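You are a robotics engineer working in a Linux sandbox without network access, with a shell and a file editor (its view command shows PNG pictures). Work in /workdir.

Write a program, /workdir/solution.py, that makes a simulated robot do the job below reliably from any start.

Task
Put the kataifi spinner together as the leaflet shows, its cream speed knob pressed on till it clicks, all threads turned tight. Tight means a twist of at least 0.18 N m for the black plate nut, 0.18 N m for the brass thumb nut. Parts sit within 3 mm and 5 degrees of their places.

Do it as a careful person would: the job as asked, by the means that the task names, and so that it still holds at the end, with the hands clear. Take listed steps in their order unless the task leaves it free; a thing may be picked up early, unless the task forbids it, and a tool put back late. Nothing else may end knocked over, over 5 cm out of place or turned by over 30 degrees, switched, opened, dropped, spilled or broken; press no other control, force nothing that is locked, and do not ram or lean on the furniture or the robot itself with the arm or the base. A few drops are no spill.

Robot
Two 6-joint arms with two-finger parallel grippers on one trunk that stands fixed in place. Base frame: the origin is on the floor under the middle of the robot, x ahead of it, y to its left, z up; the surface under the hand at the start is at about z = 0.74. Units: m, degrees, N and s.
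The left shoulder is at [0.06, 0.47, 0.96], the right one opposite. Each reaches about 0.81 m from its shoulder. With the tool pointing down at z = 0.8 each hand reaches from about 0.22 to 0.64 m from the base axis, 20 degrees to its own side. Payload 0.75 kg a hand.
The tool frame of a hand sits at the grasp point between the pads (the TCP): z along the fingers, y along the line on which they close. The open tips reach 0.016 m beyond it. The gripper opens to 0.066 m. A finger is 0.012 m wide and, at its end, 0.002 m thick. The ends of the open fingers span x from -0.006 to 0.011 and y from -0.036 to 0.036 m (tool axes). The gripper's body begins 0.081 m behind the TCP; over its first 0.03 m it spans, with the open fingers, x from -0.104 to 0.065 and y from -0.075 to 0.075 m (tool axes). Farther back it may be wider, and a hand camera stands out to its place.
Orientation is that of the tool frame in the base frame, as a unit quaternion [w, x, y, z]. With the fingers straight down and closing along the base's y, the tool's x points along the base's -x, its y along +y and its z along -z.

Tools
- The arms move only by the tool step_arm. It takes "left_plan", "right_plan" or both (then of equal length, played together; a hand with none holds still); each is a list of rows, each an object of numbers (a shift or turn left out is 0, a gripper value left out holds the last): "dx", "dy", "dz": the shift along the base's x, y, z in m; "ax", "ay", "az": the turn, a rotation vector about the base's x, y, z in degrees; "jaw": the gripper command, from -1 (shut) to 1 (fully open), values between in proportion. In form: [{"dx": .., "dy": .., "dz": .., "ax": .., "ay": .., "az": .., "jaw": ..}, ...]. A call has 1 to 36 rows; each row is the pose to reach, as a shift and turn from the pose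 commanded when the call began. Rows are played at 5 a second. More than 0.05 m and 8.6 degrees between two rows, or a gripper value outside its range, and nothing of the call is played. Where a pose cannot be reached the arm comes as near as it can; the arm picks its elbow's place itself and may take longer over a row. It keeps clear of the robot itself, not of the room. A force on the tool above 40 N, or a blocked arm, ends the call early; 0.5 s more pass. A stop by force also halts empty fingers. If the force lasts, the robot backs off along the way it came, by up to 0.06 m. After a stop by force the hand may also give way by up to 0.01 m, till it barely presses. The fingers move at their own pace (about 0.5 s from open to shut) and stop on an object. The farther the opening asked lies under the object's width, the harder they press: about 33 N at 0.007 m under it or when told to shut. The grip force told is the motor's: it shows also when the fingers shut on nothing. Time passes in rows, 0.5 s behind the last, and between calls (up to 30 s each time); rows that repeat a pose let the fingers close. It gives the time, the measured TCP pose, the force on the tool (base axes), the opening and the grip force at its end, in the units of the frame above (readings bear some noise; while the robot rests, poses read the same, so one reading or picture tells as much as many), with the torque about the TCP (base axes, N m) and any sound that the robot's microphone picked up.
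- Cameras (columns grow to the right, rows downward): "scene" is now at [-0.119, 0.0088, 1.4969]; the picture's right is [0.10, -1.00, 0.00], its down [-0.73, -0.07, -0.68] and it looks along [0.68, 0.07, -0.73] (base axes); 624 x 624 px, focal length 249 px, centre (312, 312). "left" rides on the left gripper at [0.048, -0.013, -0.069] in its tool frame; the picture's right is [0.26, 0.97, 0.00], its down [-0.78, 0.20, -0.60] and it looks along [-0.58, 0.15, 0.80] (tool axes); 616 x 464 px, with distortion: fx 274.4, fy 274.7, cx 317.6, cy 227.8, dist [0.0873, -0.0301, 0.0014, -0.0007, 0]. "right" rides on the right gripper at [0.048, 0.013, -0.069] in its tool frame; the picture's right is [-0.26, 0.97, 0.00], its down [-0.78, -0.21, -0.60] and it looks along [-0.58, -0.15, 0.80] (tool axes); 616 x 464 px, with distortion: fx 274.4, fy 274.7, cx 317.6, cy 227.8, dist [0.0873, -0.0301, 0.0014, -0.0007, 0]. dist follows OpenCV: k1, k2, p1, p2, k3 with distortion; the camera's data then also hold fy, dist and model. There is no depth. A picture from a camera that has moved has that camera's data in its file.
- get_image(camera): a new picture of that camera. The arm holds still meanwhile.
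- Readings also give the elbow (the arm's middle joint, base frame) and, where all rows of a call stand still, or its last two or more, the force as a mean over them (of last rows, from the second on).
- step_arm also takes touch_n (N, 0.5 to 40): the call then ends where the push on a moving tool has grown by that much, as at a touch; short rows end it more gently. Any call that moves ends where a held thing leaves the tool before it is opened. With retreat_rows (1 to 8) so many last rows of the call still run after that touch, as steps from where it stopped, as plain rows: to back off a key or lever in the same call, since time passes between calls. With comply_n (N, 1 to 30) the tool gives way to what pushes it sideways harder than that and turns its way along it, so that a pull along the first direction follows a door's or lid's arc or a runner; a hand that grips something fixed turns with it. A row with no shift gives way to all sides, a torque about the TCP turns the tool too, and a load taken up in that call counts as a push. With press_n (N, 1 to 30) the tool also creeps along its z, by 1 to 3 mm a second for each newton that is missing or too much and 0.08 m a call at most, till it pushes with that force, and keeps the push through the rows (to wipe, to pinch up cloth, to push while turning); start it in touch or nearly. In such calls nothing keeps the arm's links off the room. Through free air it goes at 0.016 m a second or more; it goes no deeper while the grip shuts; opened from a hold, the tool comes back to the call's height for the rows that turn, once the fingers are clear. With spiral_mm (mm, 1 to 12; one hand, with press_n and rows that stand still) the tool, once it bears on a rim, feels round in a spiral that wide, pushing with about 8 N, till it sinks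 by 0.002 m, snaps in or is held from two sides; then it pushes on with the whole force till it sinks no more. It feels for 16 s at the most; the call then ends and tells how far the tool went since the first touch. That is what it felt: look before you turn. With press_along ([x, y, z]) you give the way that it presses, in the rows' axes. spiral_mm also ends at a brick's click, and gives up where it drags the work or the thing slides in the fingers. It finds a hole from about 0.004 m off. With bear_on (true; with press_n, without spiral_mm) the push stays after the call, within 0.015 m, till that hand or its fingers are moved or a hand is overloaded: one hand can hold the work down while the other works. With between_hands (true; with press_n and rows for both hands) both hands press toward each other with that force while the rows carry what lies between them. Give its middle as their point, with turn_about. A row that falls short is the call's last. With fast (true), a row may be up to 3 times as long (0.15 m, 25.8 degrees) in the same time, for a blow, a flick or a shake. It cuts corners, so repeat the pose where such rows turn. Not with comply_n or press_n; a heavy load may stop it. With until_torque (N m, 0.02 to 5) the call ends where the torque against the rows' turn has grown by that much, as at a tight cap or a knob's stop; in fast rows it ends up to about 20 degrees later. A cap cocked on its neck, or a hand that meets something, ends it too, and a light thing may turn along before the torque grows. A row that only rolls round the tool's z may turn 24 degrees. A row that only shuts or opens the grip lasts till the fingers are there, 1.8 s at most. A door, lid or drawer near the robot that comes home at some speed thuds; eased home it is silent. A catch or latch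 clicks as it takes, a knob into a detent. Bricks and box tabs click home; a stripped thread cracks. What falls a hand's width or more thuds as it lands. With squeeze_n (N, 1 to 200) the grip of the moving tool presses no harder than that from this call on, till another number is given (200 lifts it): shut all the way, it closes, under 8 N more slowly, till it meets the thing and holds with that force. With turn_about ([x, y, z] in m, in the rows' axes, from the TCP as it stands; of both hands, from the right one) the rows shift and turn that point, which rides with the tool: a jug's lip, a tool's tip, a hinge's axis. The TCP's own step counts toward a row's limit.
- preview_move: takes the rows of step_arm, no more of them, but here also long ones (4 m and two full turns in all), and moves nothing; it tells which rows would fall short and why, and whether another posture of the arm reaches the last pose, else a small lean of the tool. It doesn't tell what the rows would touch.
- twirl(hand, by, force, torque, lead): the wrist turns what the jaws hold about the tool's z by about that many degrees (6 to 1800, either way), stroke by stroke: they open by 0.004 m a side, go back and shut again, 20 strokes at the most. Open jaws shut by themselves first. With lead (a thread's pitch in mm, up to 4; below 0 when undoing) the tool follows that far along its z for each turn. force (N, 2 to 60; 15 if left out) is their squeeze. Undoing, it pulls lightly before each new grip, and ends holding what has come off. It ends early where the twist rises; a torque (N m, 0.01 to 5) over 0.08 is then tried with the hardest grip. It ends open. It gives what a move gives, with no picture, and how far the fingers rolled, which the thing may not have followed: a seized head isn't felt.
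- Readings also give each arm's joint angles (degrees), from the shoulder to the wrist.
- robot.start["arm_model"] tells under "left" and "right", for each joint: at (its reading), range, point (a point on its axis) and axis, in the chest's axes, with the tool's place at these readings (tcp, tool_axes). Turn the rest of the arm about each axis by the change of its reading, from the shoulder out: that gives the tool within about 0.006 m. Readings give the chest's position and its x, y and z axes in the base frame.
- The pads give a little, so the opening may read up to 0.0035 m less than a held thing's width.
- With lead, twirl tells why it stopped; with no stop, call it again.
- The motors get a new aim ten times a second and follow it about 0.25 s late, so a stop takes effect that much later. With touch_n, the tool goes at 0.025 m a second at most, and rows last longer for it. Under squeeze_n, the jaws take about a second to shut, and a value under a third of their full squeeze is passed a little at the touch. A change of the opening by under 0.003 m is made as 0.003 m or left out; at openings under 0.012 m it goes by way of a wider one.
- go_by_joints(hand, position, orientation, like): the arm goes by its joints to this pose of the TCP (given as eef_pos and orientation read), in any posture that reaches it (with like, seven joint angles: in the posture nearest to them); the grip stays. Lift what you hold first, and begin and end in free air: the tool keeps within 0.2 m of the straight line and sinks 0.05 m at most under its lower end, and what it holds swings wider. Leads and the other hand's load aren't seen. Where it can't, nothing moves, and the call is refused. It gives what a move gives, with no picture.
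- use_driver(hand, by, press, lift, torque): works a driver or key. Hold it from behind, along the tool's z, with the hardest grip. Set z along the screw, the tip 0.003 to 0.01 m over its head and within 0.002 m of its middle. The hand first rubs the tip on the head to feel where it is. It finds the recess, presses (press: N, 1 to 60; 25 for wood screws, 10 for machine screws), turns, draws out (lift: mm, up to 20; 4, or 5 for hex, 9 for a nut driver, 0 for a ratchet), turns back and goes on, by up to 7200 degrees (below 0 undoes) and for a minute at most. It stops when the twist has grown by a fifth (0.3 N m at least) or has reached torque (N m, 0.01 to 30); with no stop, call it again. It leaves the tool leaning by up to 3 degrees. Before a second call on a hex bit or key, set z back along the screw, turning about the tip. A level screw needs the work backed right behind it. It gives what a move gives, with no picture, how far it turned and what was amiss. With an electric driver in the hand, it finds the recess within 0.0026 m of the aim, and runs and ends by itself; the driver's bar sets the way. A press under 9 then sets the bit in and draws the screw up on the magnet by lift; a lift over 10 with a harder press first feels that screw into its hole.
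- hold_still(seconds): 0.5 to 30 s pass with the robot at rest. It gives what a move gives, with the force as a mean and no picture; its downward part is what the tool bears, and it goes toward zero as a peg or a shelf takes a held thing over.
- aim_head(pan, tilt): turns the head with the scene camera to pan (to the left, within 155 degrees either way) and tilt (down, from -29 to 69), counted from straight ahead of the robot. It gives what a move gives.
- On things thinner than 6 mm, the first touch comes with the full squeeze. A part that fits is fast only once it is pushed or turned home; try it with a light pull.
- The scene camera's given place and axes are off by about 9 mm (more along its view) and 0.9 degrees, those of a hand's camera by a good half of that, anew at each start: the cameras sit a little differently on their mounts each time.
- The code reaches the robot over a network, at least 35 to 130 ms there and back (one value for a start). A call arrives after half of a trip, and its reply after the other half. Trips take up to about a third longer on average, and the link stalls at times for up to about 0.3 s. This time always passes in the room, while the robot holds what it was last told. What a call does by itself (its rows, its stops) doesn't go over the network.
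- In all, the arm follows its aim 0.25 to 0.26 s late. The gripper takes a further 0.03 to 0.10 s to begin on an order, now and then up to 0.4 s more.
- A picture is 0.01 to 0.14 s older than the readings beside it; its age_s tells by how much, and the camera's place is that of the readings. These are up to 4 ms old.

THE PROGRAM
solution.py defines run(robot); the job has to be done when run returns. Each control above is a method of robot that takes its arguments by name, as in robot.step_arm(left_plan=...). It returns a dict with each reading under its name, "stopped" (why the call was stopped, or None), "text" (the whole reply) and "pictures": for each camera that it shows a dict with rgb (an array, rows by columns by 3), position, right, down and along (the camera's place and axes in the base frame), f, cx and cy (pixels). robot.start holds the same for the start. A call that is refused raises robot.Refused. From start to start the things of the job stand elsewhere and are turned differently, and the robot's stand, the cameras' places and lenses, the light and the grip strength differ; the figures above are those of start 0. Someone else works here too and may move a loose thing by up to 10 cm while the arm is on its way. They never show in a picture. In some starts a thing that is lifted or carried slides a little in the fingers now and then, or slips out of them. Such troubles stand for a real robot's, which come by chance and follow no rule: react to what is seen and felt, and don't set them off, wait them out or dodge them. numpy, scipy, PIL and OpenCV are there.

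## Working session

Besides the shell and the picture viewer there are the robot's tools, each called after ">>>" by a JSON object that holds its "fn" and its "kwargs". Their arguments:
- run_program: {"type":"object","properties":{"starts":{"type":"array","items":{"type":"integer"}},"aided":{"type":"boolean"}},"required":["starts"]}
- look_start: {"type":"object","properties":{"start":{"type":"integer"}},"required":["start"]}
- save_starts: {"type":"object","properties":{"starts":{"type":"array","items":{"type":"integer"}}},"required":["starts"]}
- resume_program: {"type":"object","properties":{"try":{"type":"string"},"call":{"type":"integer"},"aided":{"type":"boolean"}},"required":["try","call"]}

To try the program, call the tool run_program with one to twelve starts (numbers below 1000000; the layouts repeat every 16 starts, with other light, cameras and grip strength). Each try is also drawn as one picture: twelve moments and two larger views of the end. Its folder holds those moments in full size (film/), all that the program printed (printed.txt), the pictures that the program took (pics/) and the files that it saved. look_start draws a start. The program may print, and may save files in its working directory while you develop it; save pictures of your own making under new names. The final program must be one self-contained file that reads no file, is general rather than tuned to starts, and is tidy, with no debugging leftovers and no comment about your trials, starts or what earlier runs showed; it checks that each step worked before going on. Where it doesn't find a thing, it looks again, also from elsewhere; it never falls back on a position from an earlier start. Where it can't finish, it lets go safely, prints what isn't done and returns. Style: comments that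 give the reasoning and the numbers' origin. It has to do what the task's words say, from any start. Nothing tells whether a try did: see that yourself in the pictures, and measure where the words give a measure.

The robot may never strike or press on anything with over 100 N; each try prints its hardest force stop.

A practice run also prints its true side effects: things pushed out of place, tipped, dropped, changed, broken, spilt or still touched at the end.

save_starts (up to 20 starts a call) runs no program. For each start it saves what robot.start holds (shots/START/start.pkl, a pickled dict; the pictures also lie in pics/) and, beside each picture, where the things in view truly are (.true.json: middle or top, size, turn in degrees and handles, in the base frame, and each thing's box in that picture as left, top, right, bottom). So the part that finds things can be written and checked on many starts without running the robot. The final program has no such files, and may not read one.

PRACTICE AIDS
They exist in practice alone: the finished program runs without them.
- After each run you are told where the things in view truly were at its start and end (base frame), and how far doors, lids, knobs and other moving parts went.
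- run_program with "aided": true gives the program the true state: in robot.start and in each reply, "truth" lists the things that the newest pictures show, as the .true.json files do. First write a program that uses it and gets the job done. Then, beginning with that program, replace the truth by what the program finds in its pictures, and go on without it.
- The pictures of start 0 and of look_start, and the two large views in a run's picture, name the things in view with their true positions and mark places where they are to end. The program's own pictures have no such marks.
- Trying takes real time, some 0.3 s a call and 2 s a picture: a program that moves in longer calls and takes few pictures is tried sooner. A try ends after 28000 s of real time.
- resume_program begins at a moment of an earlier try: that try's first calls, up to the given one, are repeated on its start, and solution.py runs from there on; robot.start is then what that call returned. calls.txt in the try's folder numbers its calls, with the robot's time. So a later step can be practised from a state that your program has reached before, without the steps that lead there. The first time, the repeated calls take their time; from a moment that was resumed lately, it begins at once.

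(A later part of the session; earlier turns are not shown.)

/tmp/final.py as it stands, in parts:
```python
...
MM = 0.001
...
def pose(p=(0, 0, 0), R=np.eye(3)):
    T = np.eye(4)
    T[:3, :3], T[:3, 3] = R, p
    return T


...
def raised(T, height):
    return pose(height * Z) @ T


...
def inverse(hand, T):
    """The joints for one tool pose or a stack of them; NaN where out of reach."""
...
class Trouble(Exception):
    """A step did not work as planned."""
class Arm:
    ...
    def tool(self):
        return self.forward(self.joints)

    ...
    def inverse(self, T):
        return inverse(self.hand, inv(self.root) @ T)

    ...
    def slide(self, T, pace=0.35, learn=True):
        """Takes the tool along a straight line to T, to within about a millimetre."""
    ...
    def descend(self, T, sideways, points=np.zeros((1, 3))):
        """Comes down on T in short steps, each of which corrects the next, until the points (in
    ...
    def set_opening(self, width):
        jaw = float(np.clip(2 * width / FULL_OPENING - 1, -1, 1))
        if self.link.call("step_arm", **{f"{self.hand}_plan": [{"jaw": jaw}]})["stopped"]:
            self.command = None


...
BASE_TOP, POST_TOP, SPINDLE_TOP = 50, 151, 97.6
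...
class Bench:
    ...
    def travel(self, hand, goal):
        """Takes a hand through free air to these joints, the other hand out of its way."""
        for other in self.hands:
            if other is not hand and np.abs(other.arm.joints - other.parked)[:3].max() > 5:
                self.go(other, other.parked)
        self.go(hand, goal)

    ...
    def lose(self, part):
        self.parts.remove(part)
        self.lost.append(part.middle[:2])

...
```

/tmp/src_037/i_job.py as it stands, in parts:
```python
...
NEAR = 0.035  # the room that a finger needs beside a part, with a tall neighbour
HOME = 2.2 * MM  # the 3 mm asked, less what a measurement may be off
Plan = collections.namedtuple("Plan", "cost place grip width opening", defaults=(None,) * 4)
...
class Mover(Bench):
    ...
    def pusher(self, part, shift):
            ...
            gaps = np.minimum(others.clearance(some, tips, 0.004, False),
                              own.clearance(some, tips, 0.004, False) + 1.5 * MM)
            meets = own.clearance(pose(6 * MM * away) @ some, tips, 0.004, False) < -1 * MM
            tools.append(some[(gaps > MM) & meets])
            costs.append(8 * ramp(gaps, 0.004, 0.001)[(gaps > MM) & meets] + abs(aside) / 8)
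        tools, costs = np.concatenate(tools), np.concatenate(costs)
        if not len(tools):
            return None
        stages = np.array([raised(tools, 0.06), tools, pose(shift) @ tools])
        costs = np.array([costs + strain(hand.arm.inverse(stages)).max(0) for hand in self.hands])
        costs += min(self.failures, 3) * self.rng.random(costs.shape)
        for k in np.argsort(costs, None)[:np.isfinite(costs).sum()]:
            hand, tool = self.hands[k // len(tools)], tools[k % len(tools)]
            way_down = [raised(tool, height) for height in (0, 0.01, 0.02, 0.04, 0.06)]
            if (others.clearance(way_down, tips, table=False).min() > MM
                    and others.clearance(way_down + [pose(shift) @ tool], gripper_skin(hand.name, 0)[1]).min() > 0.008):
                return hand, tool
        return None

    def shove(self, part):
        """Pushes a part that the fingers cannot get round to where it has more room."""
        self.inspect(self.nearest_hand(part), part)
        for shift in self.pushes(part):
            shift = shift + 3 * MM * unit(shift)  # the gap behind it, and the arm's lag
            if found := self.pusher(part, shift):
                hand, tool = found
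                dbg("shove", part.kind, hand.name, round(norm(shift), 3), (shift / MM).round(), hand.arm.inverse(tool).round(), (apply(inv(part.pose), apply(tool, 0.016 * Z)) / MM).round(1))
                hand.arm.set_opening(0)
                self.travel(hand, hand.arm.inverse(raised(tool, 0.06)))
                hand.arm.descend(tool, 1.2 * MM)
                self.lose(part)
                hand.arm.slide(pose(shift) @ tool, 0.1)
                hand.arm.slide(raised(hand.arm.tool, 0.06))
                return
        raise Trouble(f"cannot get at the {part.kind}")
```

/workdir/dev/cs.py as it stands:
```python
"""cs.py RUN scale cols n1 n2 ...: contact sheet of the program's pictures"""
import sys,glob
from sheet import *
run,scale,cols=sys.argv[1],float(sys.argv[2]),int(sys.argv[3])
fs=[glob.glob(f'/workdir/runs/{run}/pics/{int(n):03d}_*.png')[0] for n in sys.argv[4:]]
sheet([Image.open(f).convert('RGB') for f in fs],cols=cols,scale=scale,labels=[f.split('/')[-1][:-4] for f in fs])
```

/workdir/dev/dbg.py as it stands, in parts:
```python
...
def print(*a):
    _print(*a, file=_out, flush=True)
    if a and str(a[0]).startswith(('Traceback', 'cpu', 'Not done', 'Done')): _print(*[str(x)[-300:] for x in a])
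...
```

```bash
cd /workdir/dev; export OMP_NUM_THREADS=1; python - <<'E'
p='/workdir/src/i_job.py'
s=open(p).read()
def sub(a,b):
    global s
    assert s.count(a)==1,a
    s=s.replace(a,b)
sub('''HOME = 2.2 * MM''','''OVER_BASE = (BASE_TOP + 14) * MM  # the height from which pushing fingers come down
HOME = 2.2 * MM''')
sub('''stages = np.array([raised(tools, 0.06), tools, pose(shift) @ tools])''','''stages = np.array([raised(tools, OVER_BASE), tools, pose(shift) @ tools])''')
sub('''for height in (0, 0.01, 0.02, 0.04, 0.06)]''','''for height in (0, 0.01, 0.02, 0.04, OVER_BASE)]''')
sub('''                hand.arm.set_opening(0)
                self.travel(hand, hand.arm.inverse(raised(tool, 0.06)))
                hand.arm.descend(tool, 1.2 * MM)
                self.lose(part)
                hand.arm.slide(pose(shift) @ tool, 0.1)
                hand.arm.slide(raised(hand.arm.tool, 0.06))
''','''                self.reach_down(hand, tool)
                self.lose(part)
                hand.arm.slide(pose(shift) @ tool, 0.1)
                hand.arm.slide(raised(hand.arm.tool, 0.06))
''')
sub('''    def shove(self, part):''','''    def reach_down(self, hand, tool):
        """Brings the shut fingers down to tool. They may pass the base by less than rows stray,
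        so they are aimed just above its top, and go on in short steps, each of which is checked."""
        arm = hand.arm
        arm.set_opening(0)
        self.travel(hand, arm.inverse(raised(tool, OVER_BASE)))
        arm.descend(raised(tool, BASE_TOP * MM), 1.2 * MM)
        for height in np.linspace(BASE_TOP, 14, 7)[1:] * MM:
            arm.slide(raised(tool, height))
            if (arm.tool - tool)[2, 3] > height + 7 * MM:  # the arm gives 1 mm to 2 N, so this is about 14 N
                raise Trouble("the fingers met something on their way down")
        arm.descend(tool, 1.2 * MM)

    def shove(self, part):''')
open(p,'w').write(s)
E
python final.py /tmp/cand.py; grep -n -i "trial\|earlier\|layout\|start \|starts\|runs\b\|seen in\|showed\|TODO\|debug" /tmp/cand.py; cat dry.py | head -40
```

```text
UNDEFINED self top
unused globals {'run'}
unused in propped {'score'}
unused in awkwardly {'seats'}
unread attrs set()
2860 lines; >120: 0 max 120
113:# A joint starts to move once its command leads it by FRICTION degrees, and it
268:            start = self.command
269:            if start is None:
321:        while they keep their direction, so after a miss it starts anew from above."""
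878:        trials = np.r_[[mean], rng.multivariate_normal(mean, scatter, 160)]
879:        scores = [covered(x) - 0.3 * x @ prior @ x for x in trials]
880:        best = trials[np.argsort(scores)[-16:]]
1203:        trial = Part(kind, raised(T, floor - apply(T, part.shape.skin)[:, 2].min()))
1204:        sightings = [(trial.shape, view, view.camera, hiding) for view in views]
1205:        spread = resting_spread(trial, [6, 6, shift], [tilt, tilt, 10])
1206:        found = Fit(trial.pose, spread, sightings, (24, 14, 8, 5, 3, 2))
1328:        trials = [part]
1330:            trials.append(Part(kind, pose(part.middle) @ spin(180 * Z) @ pose(-part.middle) @ part.pose))
1331:        fits = [fit for trial in trials if (fit := fit_part(trial, views, hiding, 8 if kind == "hopper" else 4))]
1436:    start = arm.joints
1455:    between = start + rng.random((30, 6)) * (goal - start) + rng.normal([0, -25, 10, 0, 0, 0], 14, (30, 6))
1746:                if taken:  # postures unlike the earlier ones tell the joints' errors apart
"""kinematic dry run of the whole job on the surveyed layouts: dry.py [-v] index..."""
import S as _S, traceback
from S import *
import t3
G=vars(_S); VERB='-v' in sys.argv; OUT=[]
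def dbg(*a,**k):
    if a and VERB and not str(a[0]).startswith('  '): print(*a)
    if a and a[0] in('TROUBLE',): OUT.append(f'<{str(a[1])[:60]} {a[2][-100:]}>')
    if a and a[0]=='pick': OUT.append(a[1][:2]+a[2][0].upper())
    if a and a[0]=='press_home': OUT.append(f'press:{a[1]}{a[2]}/{a[4]}')
    if a and a[0] in('shove','tighten'): OUT.append(f'{a[0]}:{a[2][0].upper()}{a[3]:g}')
G['dbg']=dbg; G['truth']=lambda p:''
class F:
    def __init__(s,guess,*a): s.pose,s.share,s.count,s.total=guess,.9,50,55
G["shows_bore"]=lambda p,v:p.fallen; F.worth=0; G["Fit"]=F; G['best_fit']=lambda g,*a:F(g[len(g)//2]); G['fit_part']=lambda part,*a,**k:F(part.pose); G['square_turn']=lambda p,v:yaw_of(p.pose)
Arm.aim_for=lambda s,q,way:q
class V: index=0
def look(s,picture=None):
    v=V(); v.tool=s.arm.tool; v.camera=v.tool@s.mount; return v
Eye.look=look
class L:
    def __init__(s): s.q={h:PARKED*(MIRROR if h=='right' else 1)*1. for h in SIDE}; s.o={h:.066 for h in SIDE}; s.g={h:0 for h in SIDE}; s.t=0; s.strokes=0; s.upd(); s.job=None
    def upd(s):
        r={}
        for h in SIDE:
            T=forward(h,s.q[h]); g=SIDE[h]; r[h+'_eef_pos']=T[:3,3]; r[h+'_orientation']=np.roll(Rotation.from_matrix(T[:3,:3]).as_quat(),1)
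            r[h+'_joint angles']=np.insert(s.q[h]*[-g,1,1,-g,1,-g],2,0); r[h+'_opening']=s.o[h]; r[h+'_grip_force']=s.g[h]; r[h+'_force']=r[h+'_torque']=[0,0,0]
        s.readings=r
    def goto(s,h,T):
        q=inverse(h,T); assert not np.isnan(q).any(),'unreachable'; s.q[h]=q
    def call(s,name,**k):
        text,stop='',None; s.t+=.8
        if name=='go_by_joints': s.goto(k['hand'],pose(k['position'],Rotation.from_quat(np.roll(k['orientation'],-1)).as_matrix()))
        for hand in s.job.hands:
            h=hand.name
            if h+'_plan' not in k: continue
            C=P=forward(h,s.q[h]); rows=k[h+'_plan']; m=3 if k.get('fast') else 1; assert 1<=len(rows)<=36
            if 'until_torque' in k:
                s.strokes+=1
                if s.strokes>3: rows,stop=rows[:1],'the torque grew'
```

```bash
cd /workdir; sed -n 1,60p /tmp/cand.py 2>/dev/null || sed -n 1,60p solution.py; python - <<'E'
import glob
for s in (147,149,151):
    run=f'/workdir/runs/037_start{s}'
    print(s,len(glob.glob(run+'/pics/*.png')))
E
```

```text
"""Puts the kataifi spinner together, in the order of its leaflet.

The arms are soft and lie degrees off their readings, so the program first calibrates them
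and their cameras on the spinner's base, and maps the table. Each part is then looked at
from close by, gripped, measured in the hand, lowered on its seat by feel and seen to be
home; the nuts are turned to a torque, and the knob is pressed until it clicks. What has
been moved, has slipped or has fallen over is searched for and taken anew.
"""

import collections
import contextlib
import functools

import cv2
import numpy as np
from scipy.linalg import block_diag
from scipy.sparse.csgraph import dijkstra
from scipy.spatial import ConvexHull
from scipy.spatial.transform import Rotation

cv2.setNumThreads(1)


# ----------------------------------------------------------------------------
# Poses. Lengths are in metres and angles in degrees; a pose is a 4 x 4 matrix.
# ----------------------------------------------------------------------------

MM = 0.001
X, Y, Z = np.eye(3)


def unit(v):
    return v / (np.linalg.norm(v, axis=-1, keepdims=True) + 1e-15)


def norm(v):
    return np.linalg.norm(v, axis=-1)


def turn(vector):
    """The rotation matrix of a rotation vector."""
    return cv2.Rodrigues(np.radians(np.asarray(vector, float)))[0]


def turn_vector(R):
    return Rotation.from_matrix(R).as_rotvec(degrees=True)


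def pose(p=(0, 0, 0), R=np.eye(3)):
    T = np.eye(4)
    T[:3, :3], T[:3, 3] = R, p
    return T


def spin(vector):
    return pose(R=turn(vector))


def nudge(x):
    """The pose of a small change: a shift and a rotation vector in radians."""
147 168
149 202
151 187
```

```bash
cd /workdir/dev; export OMP_NUM_THREADS=1; python - <<'E'
p='/workdir/src/i_job.py'
s=open(p).read()
a="# the arm gives 1 mm to 2 N, so this is about 14 N"
assert a in s
open(p,'w').write(s.replace(a,"# about 14 N, at the arm's 2 N per mm"))
E
(timeout 500 python dry.py 7 > /tmp/d7.txt 2>&1 &) ; (timeout 500 python dry.py 8 > /tmp/d8.txt 2>&1 &); python - <<'E'
import glob
run='/workdir/runs/037_start147'
P=sorted([(int(f.split('/')[-1].split('_')[0]),f.split('_')[-1][:-4]) for f in glob.glob(run+'/pics/*.png')])
P=[p for p in P if p[0]>0]
C=[l.split() for l in open(run+'/calls.txt') if 'get_image' in l]
for p,c in zip(P,C):
    if 330<float(c[1])<800: print(p[0],p[1][0],c[0],c[1],end=' | ')
E
```

```text
228 r 195 333.2 | 235 r 202 339.9 | 238 r 205 344.8 | 243 r 209 351.8 | 250 r 216 357.9 | 253 r 219 363.8 | 261 r 226 369.6 | 267 r 232 374.8 | 366 r 324 597.9 | 396 r 352 641.4 | 399 r 355 643.7 | 405 l 361 653.0 | 410 l 366 660.4 | 419 l 374 667.5 | 422 l 377 673.9 | 434 l 389 692.1 | 441 l 396 699.8 | 445 l 399 703.6 | 449 l 403 709.9 | 457 l 411 717.4 | 460 l 414 722.6 | 466 l 420 727.0 | 474 r 427 740.6 | 478 r 431 744.8 | 486 r 439 751.9 | 489 r 442 760.6 | 499 r 451 785.7 | 506 r 458 793.1 | 509 r 461 796.9 | 
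```

```bash
cd /workdir/dev; export OMP_NUM_THREADS=1; awk '$1>=195 && $1<=400' ../runs/037_start147/calls.txt | awk '{printf "%s:%s:%s ", $1,$2,substr($4,1,2)} END{print ""}' | cut -c1-2600; python cs.py 037_start147 0.5 4 235 238 243 250 253 261 267 366
```

```text
195:333.2:ge 196:334.5:st 197:335.3:go 198:336.9:st 199:337.8:st 200:339.0:st 201:339.8:go 202:339.9:ge 203:344.0:st 204:344.7:go 205:344.8:ge 206:345.9:st 207:351.0:st 208:351.7:go 209:351.8:ge 210:353.2:st 211:354.0:go 212:354.7:go 213:355.5:go 214:356.4:st 215:357.8:st 216:357.9:ge 217:363.0:st 218:363.8:go 219:363.8:ge 220:364.7:go 221:365.4:go 222:366.2:go 223:367.0:go 224:367.8:go 225:369.5:st 226:369.6:ge 227:370.6:st 228:371.4:go 229:372.3:st 230:373.9:st 231:374.7:go 232:374.8:ge 233:375.7:st 234:380.7:st 235:381.5:go 236:382.2:go 237:383.0:go 238:383.8:go 239:384.5:go 240:385.3:go 241:386.3:st 242:395.4:st 243:396.2:st 244:397.2:st 245:397.9:go 246:401.5:st 247:402.3:go 248:403.2:st 249:412.9:st 250:413.7:st 251:414.6:st 252:415.4:go 253:419.0:st 254:419.8:go 255:420.7:st 256:430.4:st 257:431.3:st 258:432.2:st 259:433.0:go 260:436.6:st 261:437.3:go 262:438.3:st 263:444.9:st 264:445.8:st 265:446.6:go 266:450.1:st 267:450.9:go 268:451.9:st 269:459.5:st 270:460.4:st 271:461.4:st 272:465.1:st 273:465.9:go 274:466.9:st 275:475.2:st 276:476.0:st 277:477.0:st 278:480.6:st 279:481.4:go 280:482.4:st 281:490.9:st 282:491.9:st 283:495.4:st 284:496.2:go 285:497.2:st 286:507.5:st 287:508.3:st 288:509.2:st 289:512.9:st 290:513.7:go 291:514.6:st 292:524.0:st 293:525.4:st 294:528.9:st 295:529.7:go 296:530.7:st 297:539.0:st 298:540.0:st 299:541.0:st 300:544.7:st 301:545.5:go 302:546.5:st 303:555.8:st 304:556.6:st 305:560.1:st 306:560.9:go 307:561.9:st 308:569.6:st 309:570.4:st 310:574.0:st 311:574.7:go 312:575.7:st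 313:583.2:st 314:584.0:st 315:585.0:st 316:588.5:st 317:589.3:go 318:590.2:st 319:591.5:st 320:593.7:st 321:594.6:st 322:597.1:st 323:597.8:go 324:597.9:ge 325:599.0:st 326:601.5:st 327:602.2:go 328:603.0:go 329:603.8:go 330:604.6:go 331:605.4:go 332:606.4:st 333:615.9:st 334:616.7:st 335:617.6:st 336:621.2:st 337:622.0:go 338:622.9:st 339:628.7:st 340:629.5:st 341:630.3:go 342:631.8:st 343:632.7:go 344:633.7:st 345:634.7:st 346:635.7:st 347:636.5:go 348:638.0:st 349:639.0:st 350:640.6:st 351:641.4:go 352:641.4:ge 353:642.9:st 354:643.6:go 355:643.7:ge 356:644.7:st 357:649.2:st 358:650.0:go 359:652.2:st 360:653.0:go 361:653.0:ge 362:654.0:st 363:658.6:st 364:659.6:st 365:660.4:go 366:660.4:ge 367:661.8:st 368:662.6:go 369:663.4:go 370:664.1:go 371:664.9:go 372:665.9:st 373:667.4:st 374:667.5:ge 375:673.1:st 376:673.8:go 377:673.9:ge 378:674.8:go 379:675.5:go 380:676.3:go 381:677.0:go 382:678.2:st 383:679.0:go 384:679.8:go 385:680.6:go 386:681.3:go 387:689.1:st 388:692.0:st 389:692.1:ge 390:693.1:st 391:693.9:go 392:696.6:st 393:697.6:st 394:699.0:st 
```

View /workdir/v/a.png

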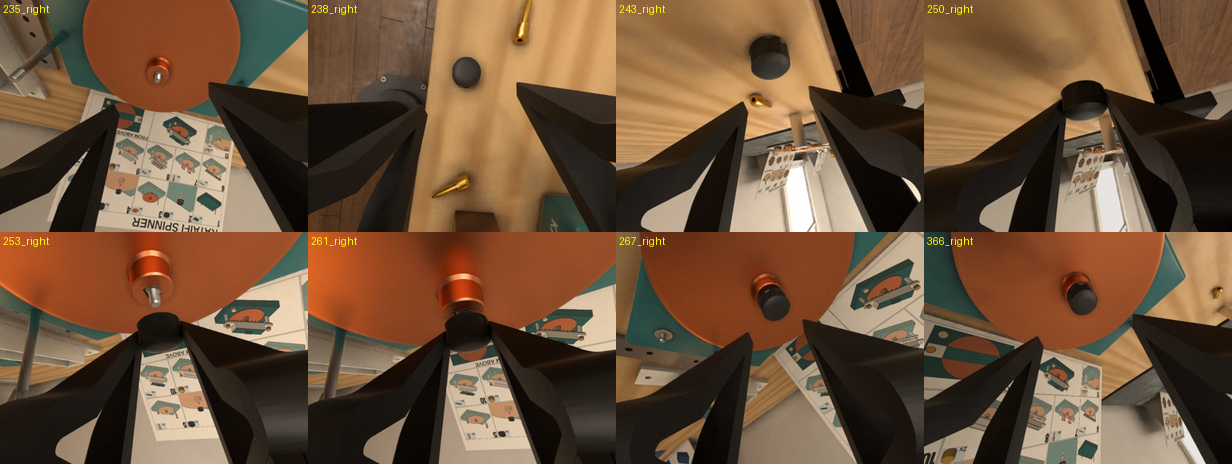

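```bash
cd /workdir; for i in $(seq 100); do pgrep -f "dry.py" >/dev/null || break; sleep 3; done; cat /tmp/d7.txt /tmp/d8.txt | cut -c1-900; python dev/final.py; cp solution.py /tmp/final_038.py; diff /tmp/final_037.py solution.py; rm -rf /tmp/src_038; cp -r src /tmp/src_038
```

```text
7 22 huL huR | plL plR | plL plR tighten:R240 | slL slR | baR | noL noR noR noL raR noR noR raR | hoR | thR tighten:R240 thR tighten:L80 | liR | knR press:right0.6/15 | sim 1296 cpu 74
Trying again: the bar first had to be pushed to where there is room.
8 23 huR | plL plR | plL tighten:R240 | slL slL slR | hoR noR shove:R0.028 <the bar first had to be pushed to where there is room > baR | noR noL noR raL noR noR noL noR raL | hoR | thR tighten:R240 thR tighten:L100 | liR | knR press:right0.6/15 | sim 1430 cpu 98
UNDEFINED self top
unused globals {'run'}
unused in propped {'score'}
unused in awkwardly {'seats'}
unread attrs set()
2860 lines; >120: 0 max 120
1977a1978
> OVER_BASE = (BASE_TOP + 14) * MM  # the height from which pushing fingers come down
2418c2419
<         stages = np.array([raised(tools, 0.06), tools, pose(shift) @ tools])
---
>         stages = np.array([raised(tools, OVER_BASE), tools, pose(shift) @ tools])
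2423c2424
<             way_down = [raised(tool, height) for height in (0, 0.01, 0.02, 0.04, 0.06)]
---
>             way_down = [raised(tool, height) for height in (0, 0.01, 0.02, 0.04, OVER_BASE)]
2428a2430,2442
>     def reach_down(self, hand, tool):
>         """Brings the shut fingers down to tool. They may pass the base by less than rows stray,
>         so they are aimed just above its top, and go on in short steps, each of which is checked."""
>         arm = hand.arm
>         arm.set_opening(0)
>         self.travel(hand, arm.inverse(raised(tool, OVER_BASE)))
>         arm.descend(raised(tool, BASE_TOP * MM), 1.2 * MM)
>         for height in np.linspace(BASE_TOP, 14, 7)[1:] * MM:
>             arm.slide(raised(tool, height))
>             if (arm.tool - tool)[2, 3] > height + 7 * MM:  # about 14 N, at the arm's 2 N per mm
>                 raise Trouble("the fingers met something on their way down")
>         arm.descend(tool, 1.2 * MM)
> 
2436,2438c2450
<                 hand.arm.set_opening(0)
<                 self.travel(hand, hand.arm.inverse(raised(tool, 0.06)))
<                 hand.arm.descend(tool, 1.2 * MM)
---
>                 self.reach_down(hand, tool)
```

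>>> {"fn": "run_program", "kwargs": {"starts": [152,156,157,158,159,160,161,162,163,165,167,168], "aided": false}}

```text
start 152: the program ran to its end; ended at 2407 s after 1435 calls; force stops 0; side effects: none; picture: runs/038_start152/film.png
truly, at the start (base frame, m): spinner base middle [0.507, 0.074, 0.815], turned -89.0 degrees; black drive hub middle [0.435, 0.38, 0.747], turned -68.0 degrees; copper hot plate middle [0.637, 0.469, 0.751], turned -168.0 degrees; spacer sleeve middle [0.437, 0.516, 0.771], turned 5.0 degrees; spacer sleeve middle [0.348, 0.501, 0.771], turned 66.0 degrees; brass nozzle middle [0.285, 0.464, 0.746], turned 78.0 degrees; brass nozzle middle [0.352, 0.212, 0.746], turned 56.0 degrees; brass nozzle middle [0.454, 0.278, 0.746], turned -74.0 degrees; brass nozzle middle [0.644, 0.275, 0.745], turned 91.0 degrees; brass nozzle middle [0.294, 0.281, 0.745], turned 115.0 degrees; brass nozzle middle [0.298, 0.131, 0.768], turned -175.0 degrees; nozzle bar middle [0.495, -0.125, 0.745], turned 0.0 degrees; white batter hopper middle [0.515, -0.207, 0.768], turned -5.0 degrees; hopper lid middle [0.523, -0.296, 0.754], turned -1.0 degrees; black plate nut middle [0.303, 0.345, 0.749], turned 109.0 degrees; brass thumb nut middle [0.301, -0.162, 0.752], turned 150.0 degrees
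truly, at the end (base frame, m): spinner base middle [0.507, 0.073, 0.815], turned -89.0 degrees; copper hot plate middle [0.507, 0.073, 0.815], turned -178.0 degrees; spacer sleeve middle [0.504, 0.213, 0.821], turned 6.0 degrees; spacer sleeve middle [0.511, -0.067, 0.821], turned 106.0 degrees; nozzle bar middle [0.508, 0.074, 0.857], turned 91.0 degrees; white batter hopper middle [0.507, 0.074, 0.89], turned 91.0 degrees; hopper lid middle [0.506, 0.074, 0.926], turned 91.0 degrees; black plate nut middle [0.507, 0.073, 0.835], turned -17.0 degrees; brass thumb nut middle [0.51, -0.067, 0.888], turned 90.0 degrees; brass thumb nut middle [0.503, 0.213, 0.888], turned 170.0 degrees; cream speed knob middle [0.438, -0.054, 0.802], turned 137.0 degrees; baklava middle [0.432, -0.53, 0.759], turned -86.0 degrees; oblong sweet dish middle [0.47, -0.53, 0.745], turned -90.0 degrees; honey cookie middle [0.508, -0.53, 0.759], turned -93.0 degrees
Trying again: the fingers met something on their way down.
Trying again: the bar first had to be pushed to where there is room.
Done: the spinner is put together.

start 156: the program ran to its end; ended at 2337 s after 1392 calls; force stops 0; side effects: none; picture: runs/038_start156/film.png
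truly, at the start (base frame, m): spinner base middle [0.529, -0.113, 0.815], turned -94.0 degrees; black drive hub middle [0.383, 0.161, 0.747], turned -147.0 degrees; copper hot plate middle [0.539, 0.196, 0.751], turned -89.0 degrees; spacer sleeve middle [0.557, 0.36, 0.771], turned 54.0 degrees; spacer sleeve middle [0.417, 0.356, 0.771], turned -48.0 degrees; brass nozzle middle [0.295, 0.194, 0.745], turned 94.0 degrees; brass nozzle middle [0.381, -0.025, 0.745], turned 111.0 degrees; brass nozzle middle [0.335, 0.079, 0.746], turned -42.0 degrees; brass nozzle middle [0.372, -0.135, 0.746], turned -180.0 degrees; brass nozzle middle [0.381, -0.218, 0.745], turned -12.0 degrees; brass nozzle middle [0.327, -0.219, 0.768], turned -86.0 degrees; nozzle bar middle [0.488, -0.33, 0.745], turned 0.0 degrees; white batter hopper middle [0.554, -0.424, 0.768], turned -1.0 degrees; hopper lid middle [0.522, -0.515, 0.754], turned -12.0 degrees; black plate nut middle [0.312, 0.239, 0.749], turned -135.0 degrees; brass thumb nut middle [0.373, -0.573, 0.752], turned -58.0 degrees
truly, at the end (base frame, m): spinner base middle [0.529, -0.113, 0.815], turned -94.0 degrees; copper hot plate middle [0.529, -0.113, 0.815], turned 177.0 degrees; spacer sleeve middle [0.538, 0.027, 0.821], turned 61.0 degrees; spacer sleeve middle [0.52, -0.252, 0.821], turned 126.0 degrees; brass nozzle middle [0.535, -0.026, 0.852], turned 48.0 degrees; nozzle bar middle [0.529, -0.112, 0.857], turned 86.0 degrees; white batter hopper middle [0.529, -0.114, 0.89], turned 86.0 degrees; hopper lid middle [0.528, -0.115, 0.926], turned -93.0 degrees; black plate nut middle [0.529, -0.113, 0.835], turned -67.0 degrees; brass thumb nut middle [0.519, -0.253, 0.888], turned 148.0 degrees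; brass thumb nut middle [0.538, 0.027, 0.888], turned -134.0 degrees; cream speed knob middle [0.449, -0.233, 0.802], turned -73.0 degrees; baklava middle [0.432, -0.73, 0.759], turned -86.0 degrees; baked kataifi shrimp middle [0.478, 0.708, 0.758], turned -94.0 degrees; oblong sweet dish middle [0.47, -0.73, 0.745], turned -90.0 degrees; baked kataifi shrimp middle [0.534, 0.708, 0.758], turned -87.0 degrees
Trying again: stopped in row 4 (left hand): the held thing left the tool; the commanded pose is now the measured one.
Done: the spinner is put together.

start 157: the program ran to its end; ended at 2046 s after 1193 calls; force stops 0; side effects: none; picture: runs/038_start157/film.png
truly, at the start (base frame, m): spinner base middle [0.471, -0.05, 0.815], turned -88.0 degrees; black drive hub middle [0.407, 0.261, 0.747], turned -82.0 degrees; copper hot plate middle [0.576, 0.305, 0.751], turned -96.0 degrees; spacer sleeve middle [0.264, 0.325, 0.771], turned -154.0 degrees; spacer sleeve middle [0.361, 0.361, 0.771], turned -41.0 degrees; brass nozzle middle [0.606, 0.152, 0.745], turned -69.0 degrees; brass nozzle middle [0.321, 0.199, 0.746], turned 136.0 degrees; brass nozzle middle [0.267, 0.26, 0.746], turned -149.0 degrees; brass nozzle middle [0.266, 0.101, 0.746], turned 70.0 degrees; brass nozzle middle [0.327, -0.056, 0.746], turned 24.0 degrees; brass nozzle middle [0.237, -0.137, 0.745], turned -29.0 degrees; nozzle bar middle [0.414, -0.267, 0.745], turned -1.0 degrees; white batter hopper middle [0.496, -0.366, 0.768], turned -8.0 degrees; hopper lid middle [0.546, -0.534, 0.754], turned 13.0 degrees; black plate nut middle [0.294, 0.406, 0.749], turned 33.0 degrees; brass thumb nut middle [0.27, -0.374, 0.752], turned -50.0 degrees
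truly, at the end (base frame, m): spinner base middle [0.47, -0.051, 0.815], turned -88.0 degrees; copper hot plate middle [0.47, -0.052, 0.815], turned -88.0 degrees; spacer sleeve middle [0.465, 0.089, 0.821], turned -58.0 degrees; spacer sleeve middle [0.476, -0.19, 0.821], turned 160.0 degrees; brass nozzle middle [0.466, 0.035, 0.852], turned -3.0 degrees; nozzle bar middle [0.47, -0.051, 0.857], turned 93.0 degrees; white batter hopper middle [0.471, -0.05, 0.89], turned 93.0 degrees; hopper lid middle [0.47, -0.051, 0.926], turned 93.0 degrees; black plate nut middle [0.47, -0.051, 0.835], turned 60.0 degrees; brass thumb nut middle [0.476, -0.191, 0.888], turned -107.0 degrees; brass thumb nut middle [0.464, 0.089, 0.888], turned 165.0 degrees; cream speed knob middle [0.404, -0.179, 0.802], turned -38.0 degrees; baklava middle [0.382, -0.68, 0.759], turned -86.0 degrees; oblong sweet dish middle [0.42, -0.68, 0.745], turned -90.0 degrees; honey cookie middle [0.458, -0.68, 0.759], turned -93.0 degrees; baked kataifi shrimp middle [0.428, 0.758, 0.758], turned -94.0 degrees
Trying again: the plate nut did not come between the fingers.
Done: the spinner is put together.

start 158: the program ran to its end; ended at 2301 s after 1284 calls; force stops 0; side effects: none; picture: runs/038_start158/film.png
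truly, at the start (base frame, m): spinner base middle [0.505, 0.05, 0.815], turned -90.0 degrees; black drive hub middle [0.383, 0.297, 0.747], turned -13.0 degrees; copper hot plate middle [0.538, 0.39, 0.751], turned -85.0 degrees; spacer sleeve middle [0.357, 0.406, 0.771], turned -164.0 degrees; spacer sleeve middle [0.344, 0.209, 0.771], turned 161.0 degrees; brass nozzle middle [0.374, -0.106, 0.746], turned 156.0 degrees; brass nozzle middle [0.405, -0.133, 0.746], turned 99.0 degrees; brass nozzle middle [0.29, 0.044, 0.746], turned 10.0 degrees; brass nozzle middle [0.363, 0.146, 0.768], turned 75.0 degrees; brass nozzle middle [0.309, 0.367, 0.745], turned 89.0 degrees; brass nozzle middle [0.366, -0.002, 0.746], turned 179.0 degrees; nozzle bar middle [0.495, -0.175, 0.745], turned 0.0 degrees; white batter hopper middle [0.515, -0.26, 0.768], turned 0.0 degrees; hopper lid middle [0.554, -0.386, 0.754], turned -30.0 degrees; black plate nut middle [0.384, 0.499, 0.749], turned 164.0 degrees; brass thumb nut middle [0.303, -0.105, 0.752], turned -74.0 degrees
truly, at the end (base frame, m): spinner base middle [0.505, 0.05, 0.815], turned -90.0 degrees; copper hot plate middle [0.505, 0.049, 0.815], turned 178.0 degrees; spacer sleeve middle [0.505, 0.189, 0.821], turned -145.0 degrees; spacer sleeve middle [0.504, -0.091, 0.821], turned 78.0 degrees; brass nozzle middle [0.505, 0.136, 0.852], turned -15.0 degrees; nozzle bar middle [0.504, 0.05, 0.857], turned 90.0 degrees; white batter hopper middle [0.505, 0.05, 0.89], turned 90.0 degrees; hopper lid middle [0.506, 0.05, 0.926], turned 90.0 degrees; black plate nut middle [0.505, 0.05, 0.835], turned -158.0 degrees; brass thumb nut middle [0.505, 0.19, 0.888], turned -36.0 degrees; brass thumb nut middle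 [0.504, -0.09, 0.888], turned 10.0 degrees; cream speed knob middle [0.432, -0.075, 0.802], turned -30.0 degrees; baklava middle [0.432, -0.58, 0.759], turned -86.0 degrees; oblong sweet dish middle [0.47, -0.58, 0.745], turned -90.0 degrees; honey cookie middle [0.508, -0.58, 0.759], turned -93.0 degrees
Done: the spinner is put together.

start 159: the program ran to its end; ended at 2314 s after 1339 calls; force stops 0; side effects: none; picture: runs/038_start159/film.png
truly, at the start (base frame, m): spinner base middle [0.532, 0.004, 0.815], turned 91.0 degrees; black drive hub middle [0.39, 0.217, 0.747], turned -31.0 degrees; copper hot plate middle [0.587, 0.388, 0.751], turned 150.0 degrees; spacer sleeve middle [0.446, 0.216, 0.771], turned -1.0 degrees; spacer sleeve middle [0.317, 0.33, 0.771], turned -1.0 degrees; brass nozzle middle [0.384, 0.028, 0.745], turned -5.0 degrees; brass nozzle middle [0.385, -0.043, 0.746], turned 8.0 degrees; brass nozzle middle [0.304, -0.288, 0.746], turned 99.0 degrees; brass nozzle middle [0.38, 0.145, 0.745], turned 112.0 degrees; brass nozzle middle [0.303, 0.18, 0.745], turned -89.0 degrees; brass nozzle middle [0.387, -0.395, 0.746], turned 119.0 degrees; nozzle bar middle [0.481, -0.217, 0.745], turned -1.0 degrees; white batter hopper middle [0.56, -0.3, 0.768], turned 6.0 degrees; hopper lid middle [0.609, -0.446, 0.754], turned -167.0 degrees; black plate nut middle [0.309, 0.236, 0.749], turned -59.0 degrees; brass thumb nut middle [0.382, -0.161, 0.752], turned 70.0 degrees
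truly, at the end (base frame, m): spinner base middle [0.532, 0.004, 0.815], turned 91.0 degrees; copper hot plate middle [0.531, 0.004, 0.815], turned 179.0 degrees; spacer sleeve middle [0.535, -0.136, 0.821], turned 100.0 degrees; spacer sleeve middle [0.529, 0.143, 0.821], turned 111.0 degrees; nozzle bar middle [0.532, 0.005, 0.857], turned 91.0 degrees; white batter hopper middle [0.531, 0.005, 0.89], turned 91.0 degrees; hopper lid middle [0.532, 0.006, 0.926], turned -89.0 degrees; black plate nut middle [0.532, 0.004, 0.835], turned -156.0 degrees; brass thumb nut middle [0.528, 0.144, 0.888], turned -175.0 degrees; brass thumb nut middle [0.535, -0.136, 0.888], turned 2.0 degrees; cream speed knob middle [0.6, 0.131, 0.802], turned 67.0 degrees; baklava middle [0.432, -0.63, 0.759], turned -86.0 degrees; oblong sweet dish middle [0.47, -0.63, 0.745], turned -90.0 degrees; honey cookie middle [0.508, -0.63, 0.759], turned -93.0 degrees; baked kataifi shrimp middle [0.478, 0.808, 0.758], turned -94.0 degrees
Done: the spinner is put together.

start 160: the program ran to its end; ended at 2121 s after 1297 calls; force stops 0; side effects: none; picture: runs/038_start160/film.png
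truly, at the start (base frame, m): spinner base middle [0.529, 0.078, 0.815], turned -91.0 degrees; black drive hub middle [0.455, 0.285, 0.747], turned -165.0 degrees; copper hot plate middle [0.605, 0.479, 0.751], turned -58.0 degrees; spacer sleeve middle [0.37, 0.412, 0.771], turned 9.0 degrees; spacer sleeve middle [0.315, 0.268, 0.771], turned -144.0 degrees; brass nozzle middle [0.378, 0.272, 0.745], turned -7.0 degrees; brass nozzle middle [0.292, 0.446, 0.746], turned -168.0 degrees; brass nozzle middle [0.38, 0.174, 0.746], turned -171.0 degrees; brass nozzle middle [0.403, 0.348, 0.746], turned -87.0 degrees; brass nozzle middle [0.381, 0.112, 0.746], turned 23.0 degrees; brass nozzle middle [0.287, 0.08, 0.746], turned -125.0 degrees; nozzle bar middle [0.476, -0.137, 0.745], turned -4.0 degrees; white batter hopper middle [0.496, -0.22, 0.768], turned 2.0 degrees; hopper lid middle [0.49, -0.295, 0.754], turned 0.0 degrees; black plate nut middle [0.388, 0.524, 0.749], turned -156.0 degrees; brass thumb nut middle [0.412, -0.373, 0.752], turned -113.0 degrees
truly, at the end (base frame, m): spinner base middle [0.528, 0.078, 0.815], turned -91.0 degrees; copper hot plate middle [0.529, 0.078, 0.815], turned -88.0 degrees; spacer sleeve middle [0.532, 0.217, 0.821], turned 45.0 degrees; spacer sleeve middle [0.526, -0.062, 0.821], turned -84.0 degrees; nozzle bar middle [0.529, 0.079, 0.857], turned 89.0 degrees; white batter hopper middle [0.529, 0.078, 0.89], turned 89.0 degrees; hopper lid middle [0.529, 0.077, 0.926], turned 89.0 degrees; black plate nut middle [0.528, 0.078, 0.835], turned -115.0 degrees; brass thumb nut middle [0.532, 0.218, 0.888], turned 15.0 degrees; brass thumb nut middle [0.525, -0.062, 0.888], turned -163.0 degrees; cream speed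 knob middle [0.453, -0.045, 0.802], turned 11.0 degrees; baklava middle [0.432, -0.53, 0.759], turned -86.0 degrees; oblong sweet dish middle [0.47, -0.53, 0.745], turned -90.0 degrees; honey cookie middle [0.508, -0.53, 0.759], turned -93.0 degrees
Done: the spinner is put together.

start 161: the program ran to its end; ended at 2329 s after 1458 calls; force stops 0; side effects: none; picture: runs/038_start161/film.png
truly, at the start (base frame, m): spinner base middle [0.511, 0.096, 0.815], turned -88.0 degrees; black drive hub middle [0.469, 0.396, 0.747], turned 49.0 degrees; copper hot plate middle [0.652, 0.469, 0.751], turned -19.0 degrees; spacer sleeve middle [0.461, 0.568, 0.771], turned 96.0 degrees; spacer sleeve middle [0.396, 0.383, 0.771], turned 42.0 degrees; brass nozzle middle [0.353, 0.224, 0.745], turned 75.0 degrees; brass nozzle middle [0.318, 0.364, 0.746], turned 18.0 degrees; brass nozzle middle [0.285, -0.06, 0.746], turned 70.0 degrees; brass nozzle middle [0.378, -0.016, 0.746], turned -38.0 degrees; brass nozzle middle [0.38, 0.302, 0.745], turned -39.0 degrees; brass nozzle middle [0.305, 0.286, 0.746], turned 67.0 degrees; nozzle bar middle [0.444, -0.134, 0.745], turned -2.0 degrees; white batter hopper middle [0.576, -0.213, 0.768], turned -1.0 degrees; hopper lid middle [0.539, -0.348, 0.754], turned -175.0 degrees; black plate nut middle [0.337, 0.434, 0.749], turned 152.0 degrees; brass thumb nut middle [0.337, -0.204, 0.752], turned -68.0 degrees
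truly, at the end (base frame, m): spinner base middle [0.51, 0.095, 0.815], turned -88.0 degrees; copper hot plate middle [0.51, 0.095, 0.815], turned -88.0 degrees; spacer sleeve middle [0.515, -0.045, 0.821], turned 136.0 degrees; spacer sleeve middle [0.505, 0.235, 0.821], turned 53.0 degrees; nozzle bar middle [0.511, 0.096, 0.857], turned 92.0 degrees; white batter hopper middle [0.509, 0.096, 0.89], turned 92.0 degrees; hopper lid middle [0.509, 0.097, 0.926], turned -88.0 degrees; black plate nut middle [0.51, 0.095, 0.835], turned 175.0 degrees; brass thumb nut middle [0.505, 0.235, 0.888], turned -4.0 degrees; brass thumb nut middle [0.515, -0.044, 0.888], turned 54.0 degrees; cream speed knob middle [0.442, -0.032, 0.802], turned -126.0 degrees; baklava middle [0.432, -0.53, 0.759], turned -86.0 degrees; oblong sweet dish middle [0.47, -0.53, 0.745], turned -90.0 degrees; honey cookie middle [0.508, -0.53, 0.759], turned -93.0 degrees
Done: the spinner is put together.

start 162: the program ran to its end; ended at 2256 s after 1367 calls; force stops 0; side effects: none; picture: runs/038_start162/film.png
truly, at the start (base frame, m): spinner base middle [0.505, 0.1, 0.815], turned -90.0 degrees; black drive hub middle [0.349, 0.382, 0.747], turned 36.0 degrees; copper hot plate middle [0.576, 0.459, 0.751], turned -83.0 degrees; spacer sleeve middle [0.359, 0.543, 0.771], turned 164.0 degrees; spacer sleeve middle [0.394, 0.457, 0.771], turned -107.0 degrees; brass nozzle middle [0.363, 0.293, 0.745], turned 146.0 degrees; brass nozzle middle [0.437, 0.31, 0.746], turned -106.0 degrees; brass nozzle middle [0.318, -0.225, 0.746], turned 127.0 degrees; brass nozzle middle [0.324, -0.04, 0.746], turned 127.0 degrees; brass nozzle middle [0.293, 0.166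, 0.745], turned 1.0 degrees; brass nozzle middle [0.275, 0.05, 0.745], turned -98.0 degrees; nozzle bar middle [0.49, -0.121, 0.745], turned 2.0 degrees; white batter hopper middle [0.54, -0.204, 0.768], turned 0.0 degrees; hopper lid middle [0.522, -0.289, 0.754], turned -4.0 degrees; black plate nut middle [0.378, 0.604, 0.749], turned -128.0 degrees; brass thumb nut middle [0.329, -0.399, 0.752], turned 102.0 degrees
truly, at the end (base frame, m): spinner base middle [0.505, 0.1, 0.815], turned -90.0 degrees; copper hot plate middle [0.506, 0.099, 0.815], turned -90.0 degrees; spacer sleeve middle [0.506, -0.041, 0.821], turned 155.0 degrees; spacer sleeve middle [0.505, 0.24, 0.821], turned 115.0 degrees; nozzle bar middle [0.506, 0.099, 0.857], turned 90.0 degrees; white batter hopper middle [0.505, 0.101, 0.89], turned 90.0 degrees; hopper lid middle [0.505, 0.1, 0.926], turned 91.0 degrees; brass thumb nut middle [0.505, 0.24, 0.888], turned 65.0 degrees; brass thumb nut middle [0.506, -0.04, 0.888], turned 169.0 degrees; cream speed knob middle [0.433, -0.025, 0.802], turned -113.0 degrees; baklava middle [0.432, -0.53, 0.759], turned -86.0 degrees; oblong sweet dish middle [0.47, -0.53, 0.745], turned -90.0 degrees; honey cookie middle [0.508, -0.53, 0.759], turned -93.0 degrees
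Done: the spinner is put together.

start 163: the program ran to its end; ended at 2578 s after 1462 calls; force stops 0; side effects: none; picture: runs/038_start163/film.png
truly, at the start (base frame, m): spinner base middle [0.527, -0.105, 0.815], turned -87.0 degrees; black drive hub middle [0.323, 0.102, 0.747], turned -71.0 degrees; copper hot plate middle [0.531, 0.204, 0.751], turned -86.0 degrees; spacer sleeve middle [0.345, 0.333, 0.771], turned 178.0 degrees; spacer sleeve middle [0.304, 0.355, 0.771], turned -99.0 degrees; brass nozzle middle [0.351, 0.239, 0.745], turned -3.0 degrees; brass nozzle middle [0.3, -0.04, 0.746], turned 6.0 degrees; brass nozzle middle [0.301, 0.044, 0.746], turned 126.0 degrees; brass nozzle middle [0.286, -0.141, 0.745], turned -95.0 degrees; brass nozzle middle [0.298, -0.331, 0.745], turned -71.0 degrees; brass nozzle middle [0.311, -0.244, 0.746], turned -73.0 degrees; nozzle bar middle [0.495, -0.325, 0.745], turned 0.0 degrees; white batter hopper middle [0.613, -0.391, 0.768], turned 1.0 degrees; hopper lid middle [0.631, -0.563, 0.754], turned -37.0 degrees; black plate nut middle [0.299, 0.174, 0.749], turned 100.0 degrees; brass thumb nut middle [0.349, -0.61, 0.752], turned -86.0 degrees
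truly, at the end (base frame, m): spinner base middle [0.526, -0.106, 0.815], turned -87.0 degrees; copper hot plate middle [0.526, -0.106, 0.815], turned -90.0 degrees; spacer sleeve middle [0.533, -0.246, 0.821], turned 27.0 degrees; spacer sleeve middle [0.52, 0.034, 0.821], turned -49.0 degrees; brass nozzle middle [0.526, -0.07, 0.852], turned 57.0 degrees; nozzle bar middle [0.527, -0.106, 0.857], turned 93.0 degrees; white batter hopper middle [0.526, -0.106, 0.89], turned 93.0 degrees; hopper lid middle [0.527, -0.105, 0.926], turned 93.0 degrees; black plate nut middle [0.526, -0.106, 0.835], turned -14.0 degrees; brass thumb nut middle [0.533, -0.246, 0.888], turned 121.0 degrees; brass thumb nut middle [0.52, 0.034, 0.888], turned -120.0 degrees; cream speed knob middle [0.46, -0.234, 0.802], turned 113.0 degrees; baklava middle [0.432, -0.73, 0.759], turned -86.0 degrees; baked kataifi shrimp middle [0.478, 0.708, 0.758], turned -94.0 degrees; oblong sweet dish middle [0.47, -0.73, 0.745], turned -90.0 degrees; honey cookie middle [0.508, -0.73, 0.759], turned -93.0 degrees
Trying again: stopped in row 5 (right hand): the held thing left the tool; the commanded pose is now the measured one.
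Done: the spinner is put together.

start 165: the program ran to its end; ended at 2420 s after 1412 calls; force stops 0; side effects: none; picture: runs/038_start165/film.png
truly, at the start (base frame, m): spinner base middle [0.48, -0.021, 0.815], turned 86.0 degrees; black drive hub middle [0.296, 0.182, 0.747], turned -111.0 degrees; copper hot plate middle [0.553, 0.318, 0.751], turned 56.0 degrees; spacer sleeve middle [0.304, 0.363, 0.771], turned -85.0 degrees; spacer sleeve middle [0.374, 0.309, 0.771], turned -141.0 degrees; brass nozzle middle [0.335, -0.126, 0.745], turned -165.0 degrees; brass nozzle middle [0.318, -0.175, 0.746], turned 86.0 degrees; brass nozzle middle [0.259, 0.113, 0.746], turned 131.0 degrees; brass nozzle middle [0.364, -0.009, 0.745], turned 175.0 degrees; brass nozzle middle [0.334, 0.025, 0.745], turned 133.0 degrees; brass nozzle middle [0.249, -0.002, 0.746], turned 176.0 degrees; nozzle bar middle [0.445, -0.275, 0.745], turned 0.0 degrees; white batter hopper middle [0.464, -0.34, 0.768], turned 2.0 degrees; hopper lid middle [0.48, -0.479, 0.754], turned 171.0 degrees; black plate nut middle [0.262, 0.293, 0.749], turned -60.0 degrees; brass thumb nut middle [0.315, -0.437, 0.752], turned -124.0 degrees
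truly, at the end (base frame, m): spinner base middle [0.48, -0.021, 0.815], turned 86.0 degrees; copper hot plate middle [0.48, -0.021, 0.815], turned -4.0 degrees; spacer sleeve middle [0.49, 0.119, 0.821], turned 35.0 degrees; spacer sleeve middle [0.471, -0.161, 0.821], turned -103.0 degrees; nozzle bar middle [0.481, -0.02, 0.857], turned 86.0 degrees; white batter hopper middle [0.48, -0.022, 0.89], turned -94.0 degrees; hopper lid middle [0.481, -0.021, 0.926], turned 86.0 degrees; black plate nut middle [0.48, -0.021, 0.835], turned -16.0 degrees; brass thumb nut middle [0.471, -0.16, 0.888], turned 20.0 degrees; brass thumb nut middle [0.489, 0.119, 0.888], turned -83.0 degrees; cream speed knob middle [0.56, 0.099, 0.802], turned -44.0 degrees; baklava middle [0.382, -0.68, 0.759], turned -86.0 degrees; oblong sweet dish middle [0.42, -0.68, 0.745], turned -90.0 degrees; honey cookie middle [0.458, -0.68, 0.759], turned -93.0 degrees; baked kataifi shrimp middle [0.428, 0.758, 0.758], turned -94.0 degrees; baked kataifi shrimp middle [0.484, 0.758, 0.758], turned -87.0 degrees
Trying again: the hopper is not where it was.
Trying again: stopped in row 4 (left hand): the held thing left the tool; the commanded pose is now the measured one.
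Trying again: the nozzle first had to be pushed to where there is room.
Trying again: stopped in row 5 (right hand): the held thing left the tool; the commanded pose is now the measured one.
Done: the spinner is put together.

start 167: the program ran to its end; ended at 2582 s after 1469 calls; force stops 0; side effects: none; picture: runs/038_start167/film.png
truly, at the start (base frame, m): spinner base middle [0.51, -0.124, 0.815], turned -90.0 degrees; black drive hub middle [0.372, 0.126, 0.747], turned -56.0 degrees; copper hot plate middle [0.566, 0.262, 0.751], turned -70.0 degrees; spacer sleeve middle [0.374, 0.312, 0.771], turned -118.0 degrees; spacer sleeve middle [0.378, 0.402, 0.771], turned -127.0 degrees; brass nozzle middle [0.393, 0.045, 0.746], turned 129.0 degrees; brass nozzle middle [0.295, 0.155, 0.746], turned 83.0 degrees; brass nozzle middle [0.293, 0.084, 0.746], turned -123.0 degrees; brass nozzle middle [0.374, -0.187, 0.746], turned 174.0 degrees; brass nozzle middle [0.284, -0.021, 0.745], turned 104.0 degrees; brass nozzle middle [0.32, -0.403, 0.746], turned 116.0 degrees; nozzle bar middle [0.495, -0.325, 0.745], turned 0.0 degrees; white batter hopper middle [0.519, -0.392, 0.768], turned 1.0 degrees; hopper lid middle [0.564, -0.551, 0.754], turned 83.0 degrees; black plate nut middle [0.337, 0.217, 0.749], turned -100.0 degrees; brass thumb nut middle [0.479, -0.478, 0.752], turned -36.0 degrees
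truly, at the end (base frame, m): spinner base middle [0.51, -0.124, 0.815], turned -90.0 degrees; copper hot plate middle [0.51, -0.123, 0.815], turned -180.0 degrees; spacer sleeve middle [0.51, -0.263, 0.821], turned 70.0 degrees; spacer sleeve middle [0.51, 0.016, 0.821], turned -75.0 degrees; nozzle bar middle [0.51, -0.124, 0.857], turned 90.0 degrees; white batter hopper middle [0.509, -0.125, 0.89], turned 90.0 degrees; hopper lid middle [0.509, -0.124, 0.926], turned -90.0 degrees; brass thumb nut middle [0.509, 0.016, 0.888], turned -138.0 degrees; brass thumb nut middle [0.51, -0.264, 0.888], turned 9.0 degrees; cream speed knob middle [0.438, -0.249, 0.802], turned -41.0 degrees; baklava middle [0.432, -0.73, 0.759], turned -86.0 degrees; baked kataifi shrimp middle [0.478, 0.708, 0.758], turned -94.0 degrees; oblong sweet dish middle [0.47, -0.73, 0.745], turned -90.0 degrees; honey cookie middle [0.508, -0.73, 0.759], turned -93.0 degrees; baked kataifi shrimp middle [0.534, 0.708, 0.758], turned -87.0 degrees; baked kataifi shrimp middle [0.476, 0.804, 0.758], turned -85.0 degrees
Trying again: the bar first had to be pushed to where there is room.
Trying again: the nozzle is not where it was.
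Trying again: the lid had not gone home.
Done: the spinner is put together.

start 168: the program ran to its end; ended at 2384 s after 1452 calls; force stops 0; side effects: none; picture: runs/038_start168/film.png
truly, at the start (base frame, m): spinner base middle [0.507, 0.074, 0.815], turned -89.0 degrees; black drive hub middle [0.435, 0.38, 0.747], turned -68.0 degrees; copper hot plate middle [0.637, 0.469, 0.751], turned -168.0 degrees; spacer sleeve middle [0.437, 0.516, 0.771], turned 5.0 degrees; spacer sleeve middle [0.348, 0.501, 0.771], turned 66.0 degrees; brass nozzle middle [0.285, 0.464, 0.746], turned 78.0 degrees; brass nozzle middle [0.352, 0.212, 0.746], turned 56.0 degrees; brass nozzle middle [0.454, 0.278, 0.746], turned -74.0 degrees; brass nozzle middle [0.644, 0.275, 0.745], turned 91.0 degrees; brass nozzle middle [0.294, 0.281, 0.745], turned 115.0 degrees; brass nozzle middle [0.298, 0.131, 0.768], turned -175.0 degrees; nozzle bar middle [0.495, -0.125, 0.745], turned 0.0 degrees; white batter hopper middle [0.515, -0.207, 0.768], turned -5.0 degrees; hopper lid middle [0.523, -0.296, 0.754], turned -1.0 degrees; black plate nut middle [0.303, 0.345, 0.749], turned 109.0 degrees; brass thumb nut middle [0.301, -0.162, 0.752], turned 150.0 degrees
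truly, at the end (base frame, m): spinner base middle [0.506, 0.074, 0.815], turned -89.0 degrees; copper hot plate middle [0.507, 0.073, 0.815], turned -179.0 degrees; spacer sleeve middle [0.503, 0.214, 0.821], turned 7.0 degrees; spacer sleeve middle [0.51, -0.067, 0.821], turned -62.0 degrees; nozzle bar middle [0.507, 0.075, 0.857], turned 91.0 degrees; white batter hopper middle [0.506, 0.075, 0.89], turned 91.0 degrees; hopper lid middle [0.505, 0.076, 0.926], turned 92.0 degrees; black plate nut middle [0.506, 0.074, 0.835], turned -38.0 degrees; brass thumb nut middle [0.503, 0.214, 0.888], turned 175.0 degrees; brass thumb nut middle [0.51, -0.066, 0.888], turned -94.0 degrees; cream speed knob middle [0.438, -0.053, 0.802], turned 140.0 degrees; baklava middle [0.432, -0.53, 0.759], turned -86.0 degrees; oblong sweet dish middle [0.47, -0.53, 0.745], turned -90.0 degrees; honey cookie middle [0.508, -0.53, 0.759], turned -93.0 degrees
Trying again: the bar first had to be pushed to where there is room.
Done: the spinner is put together.
```

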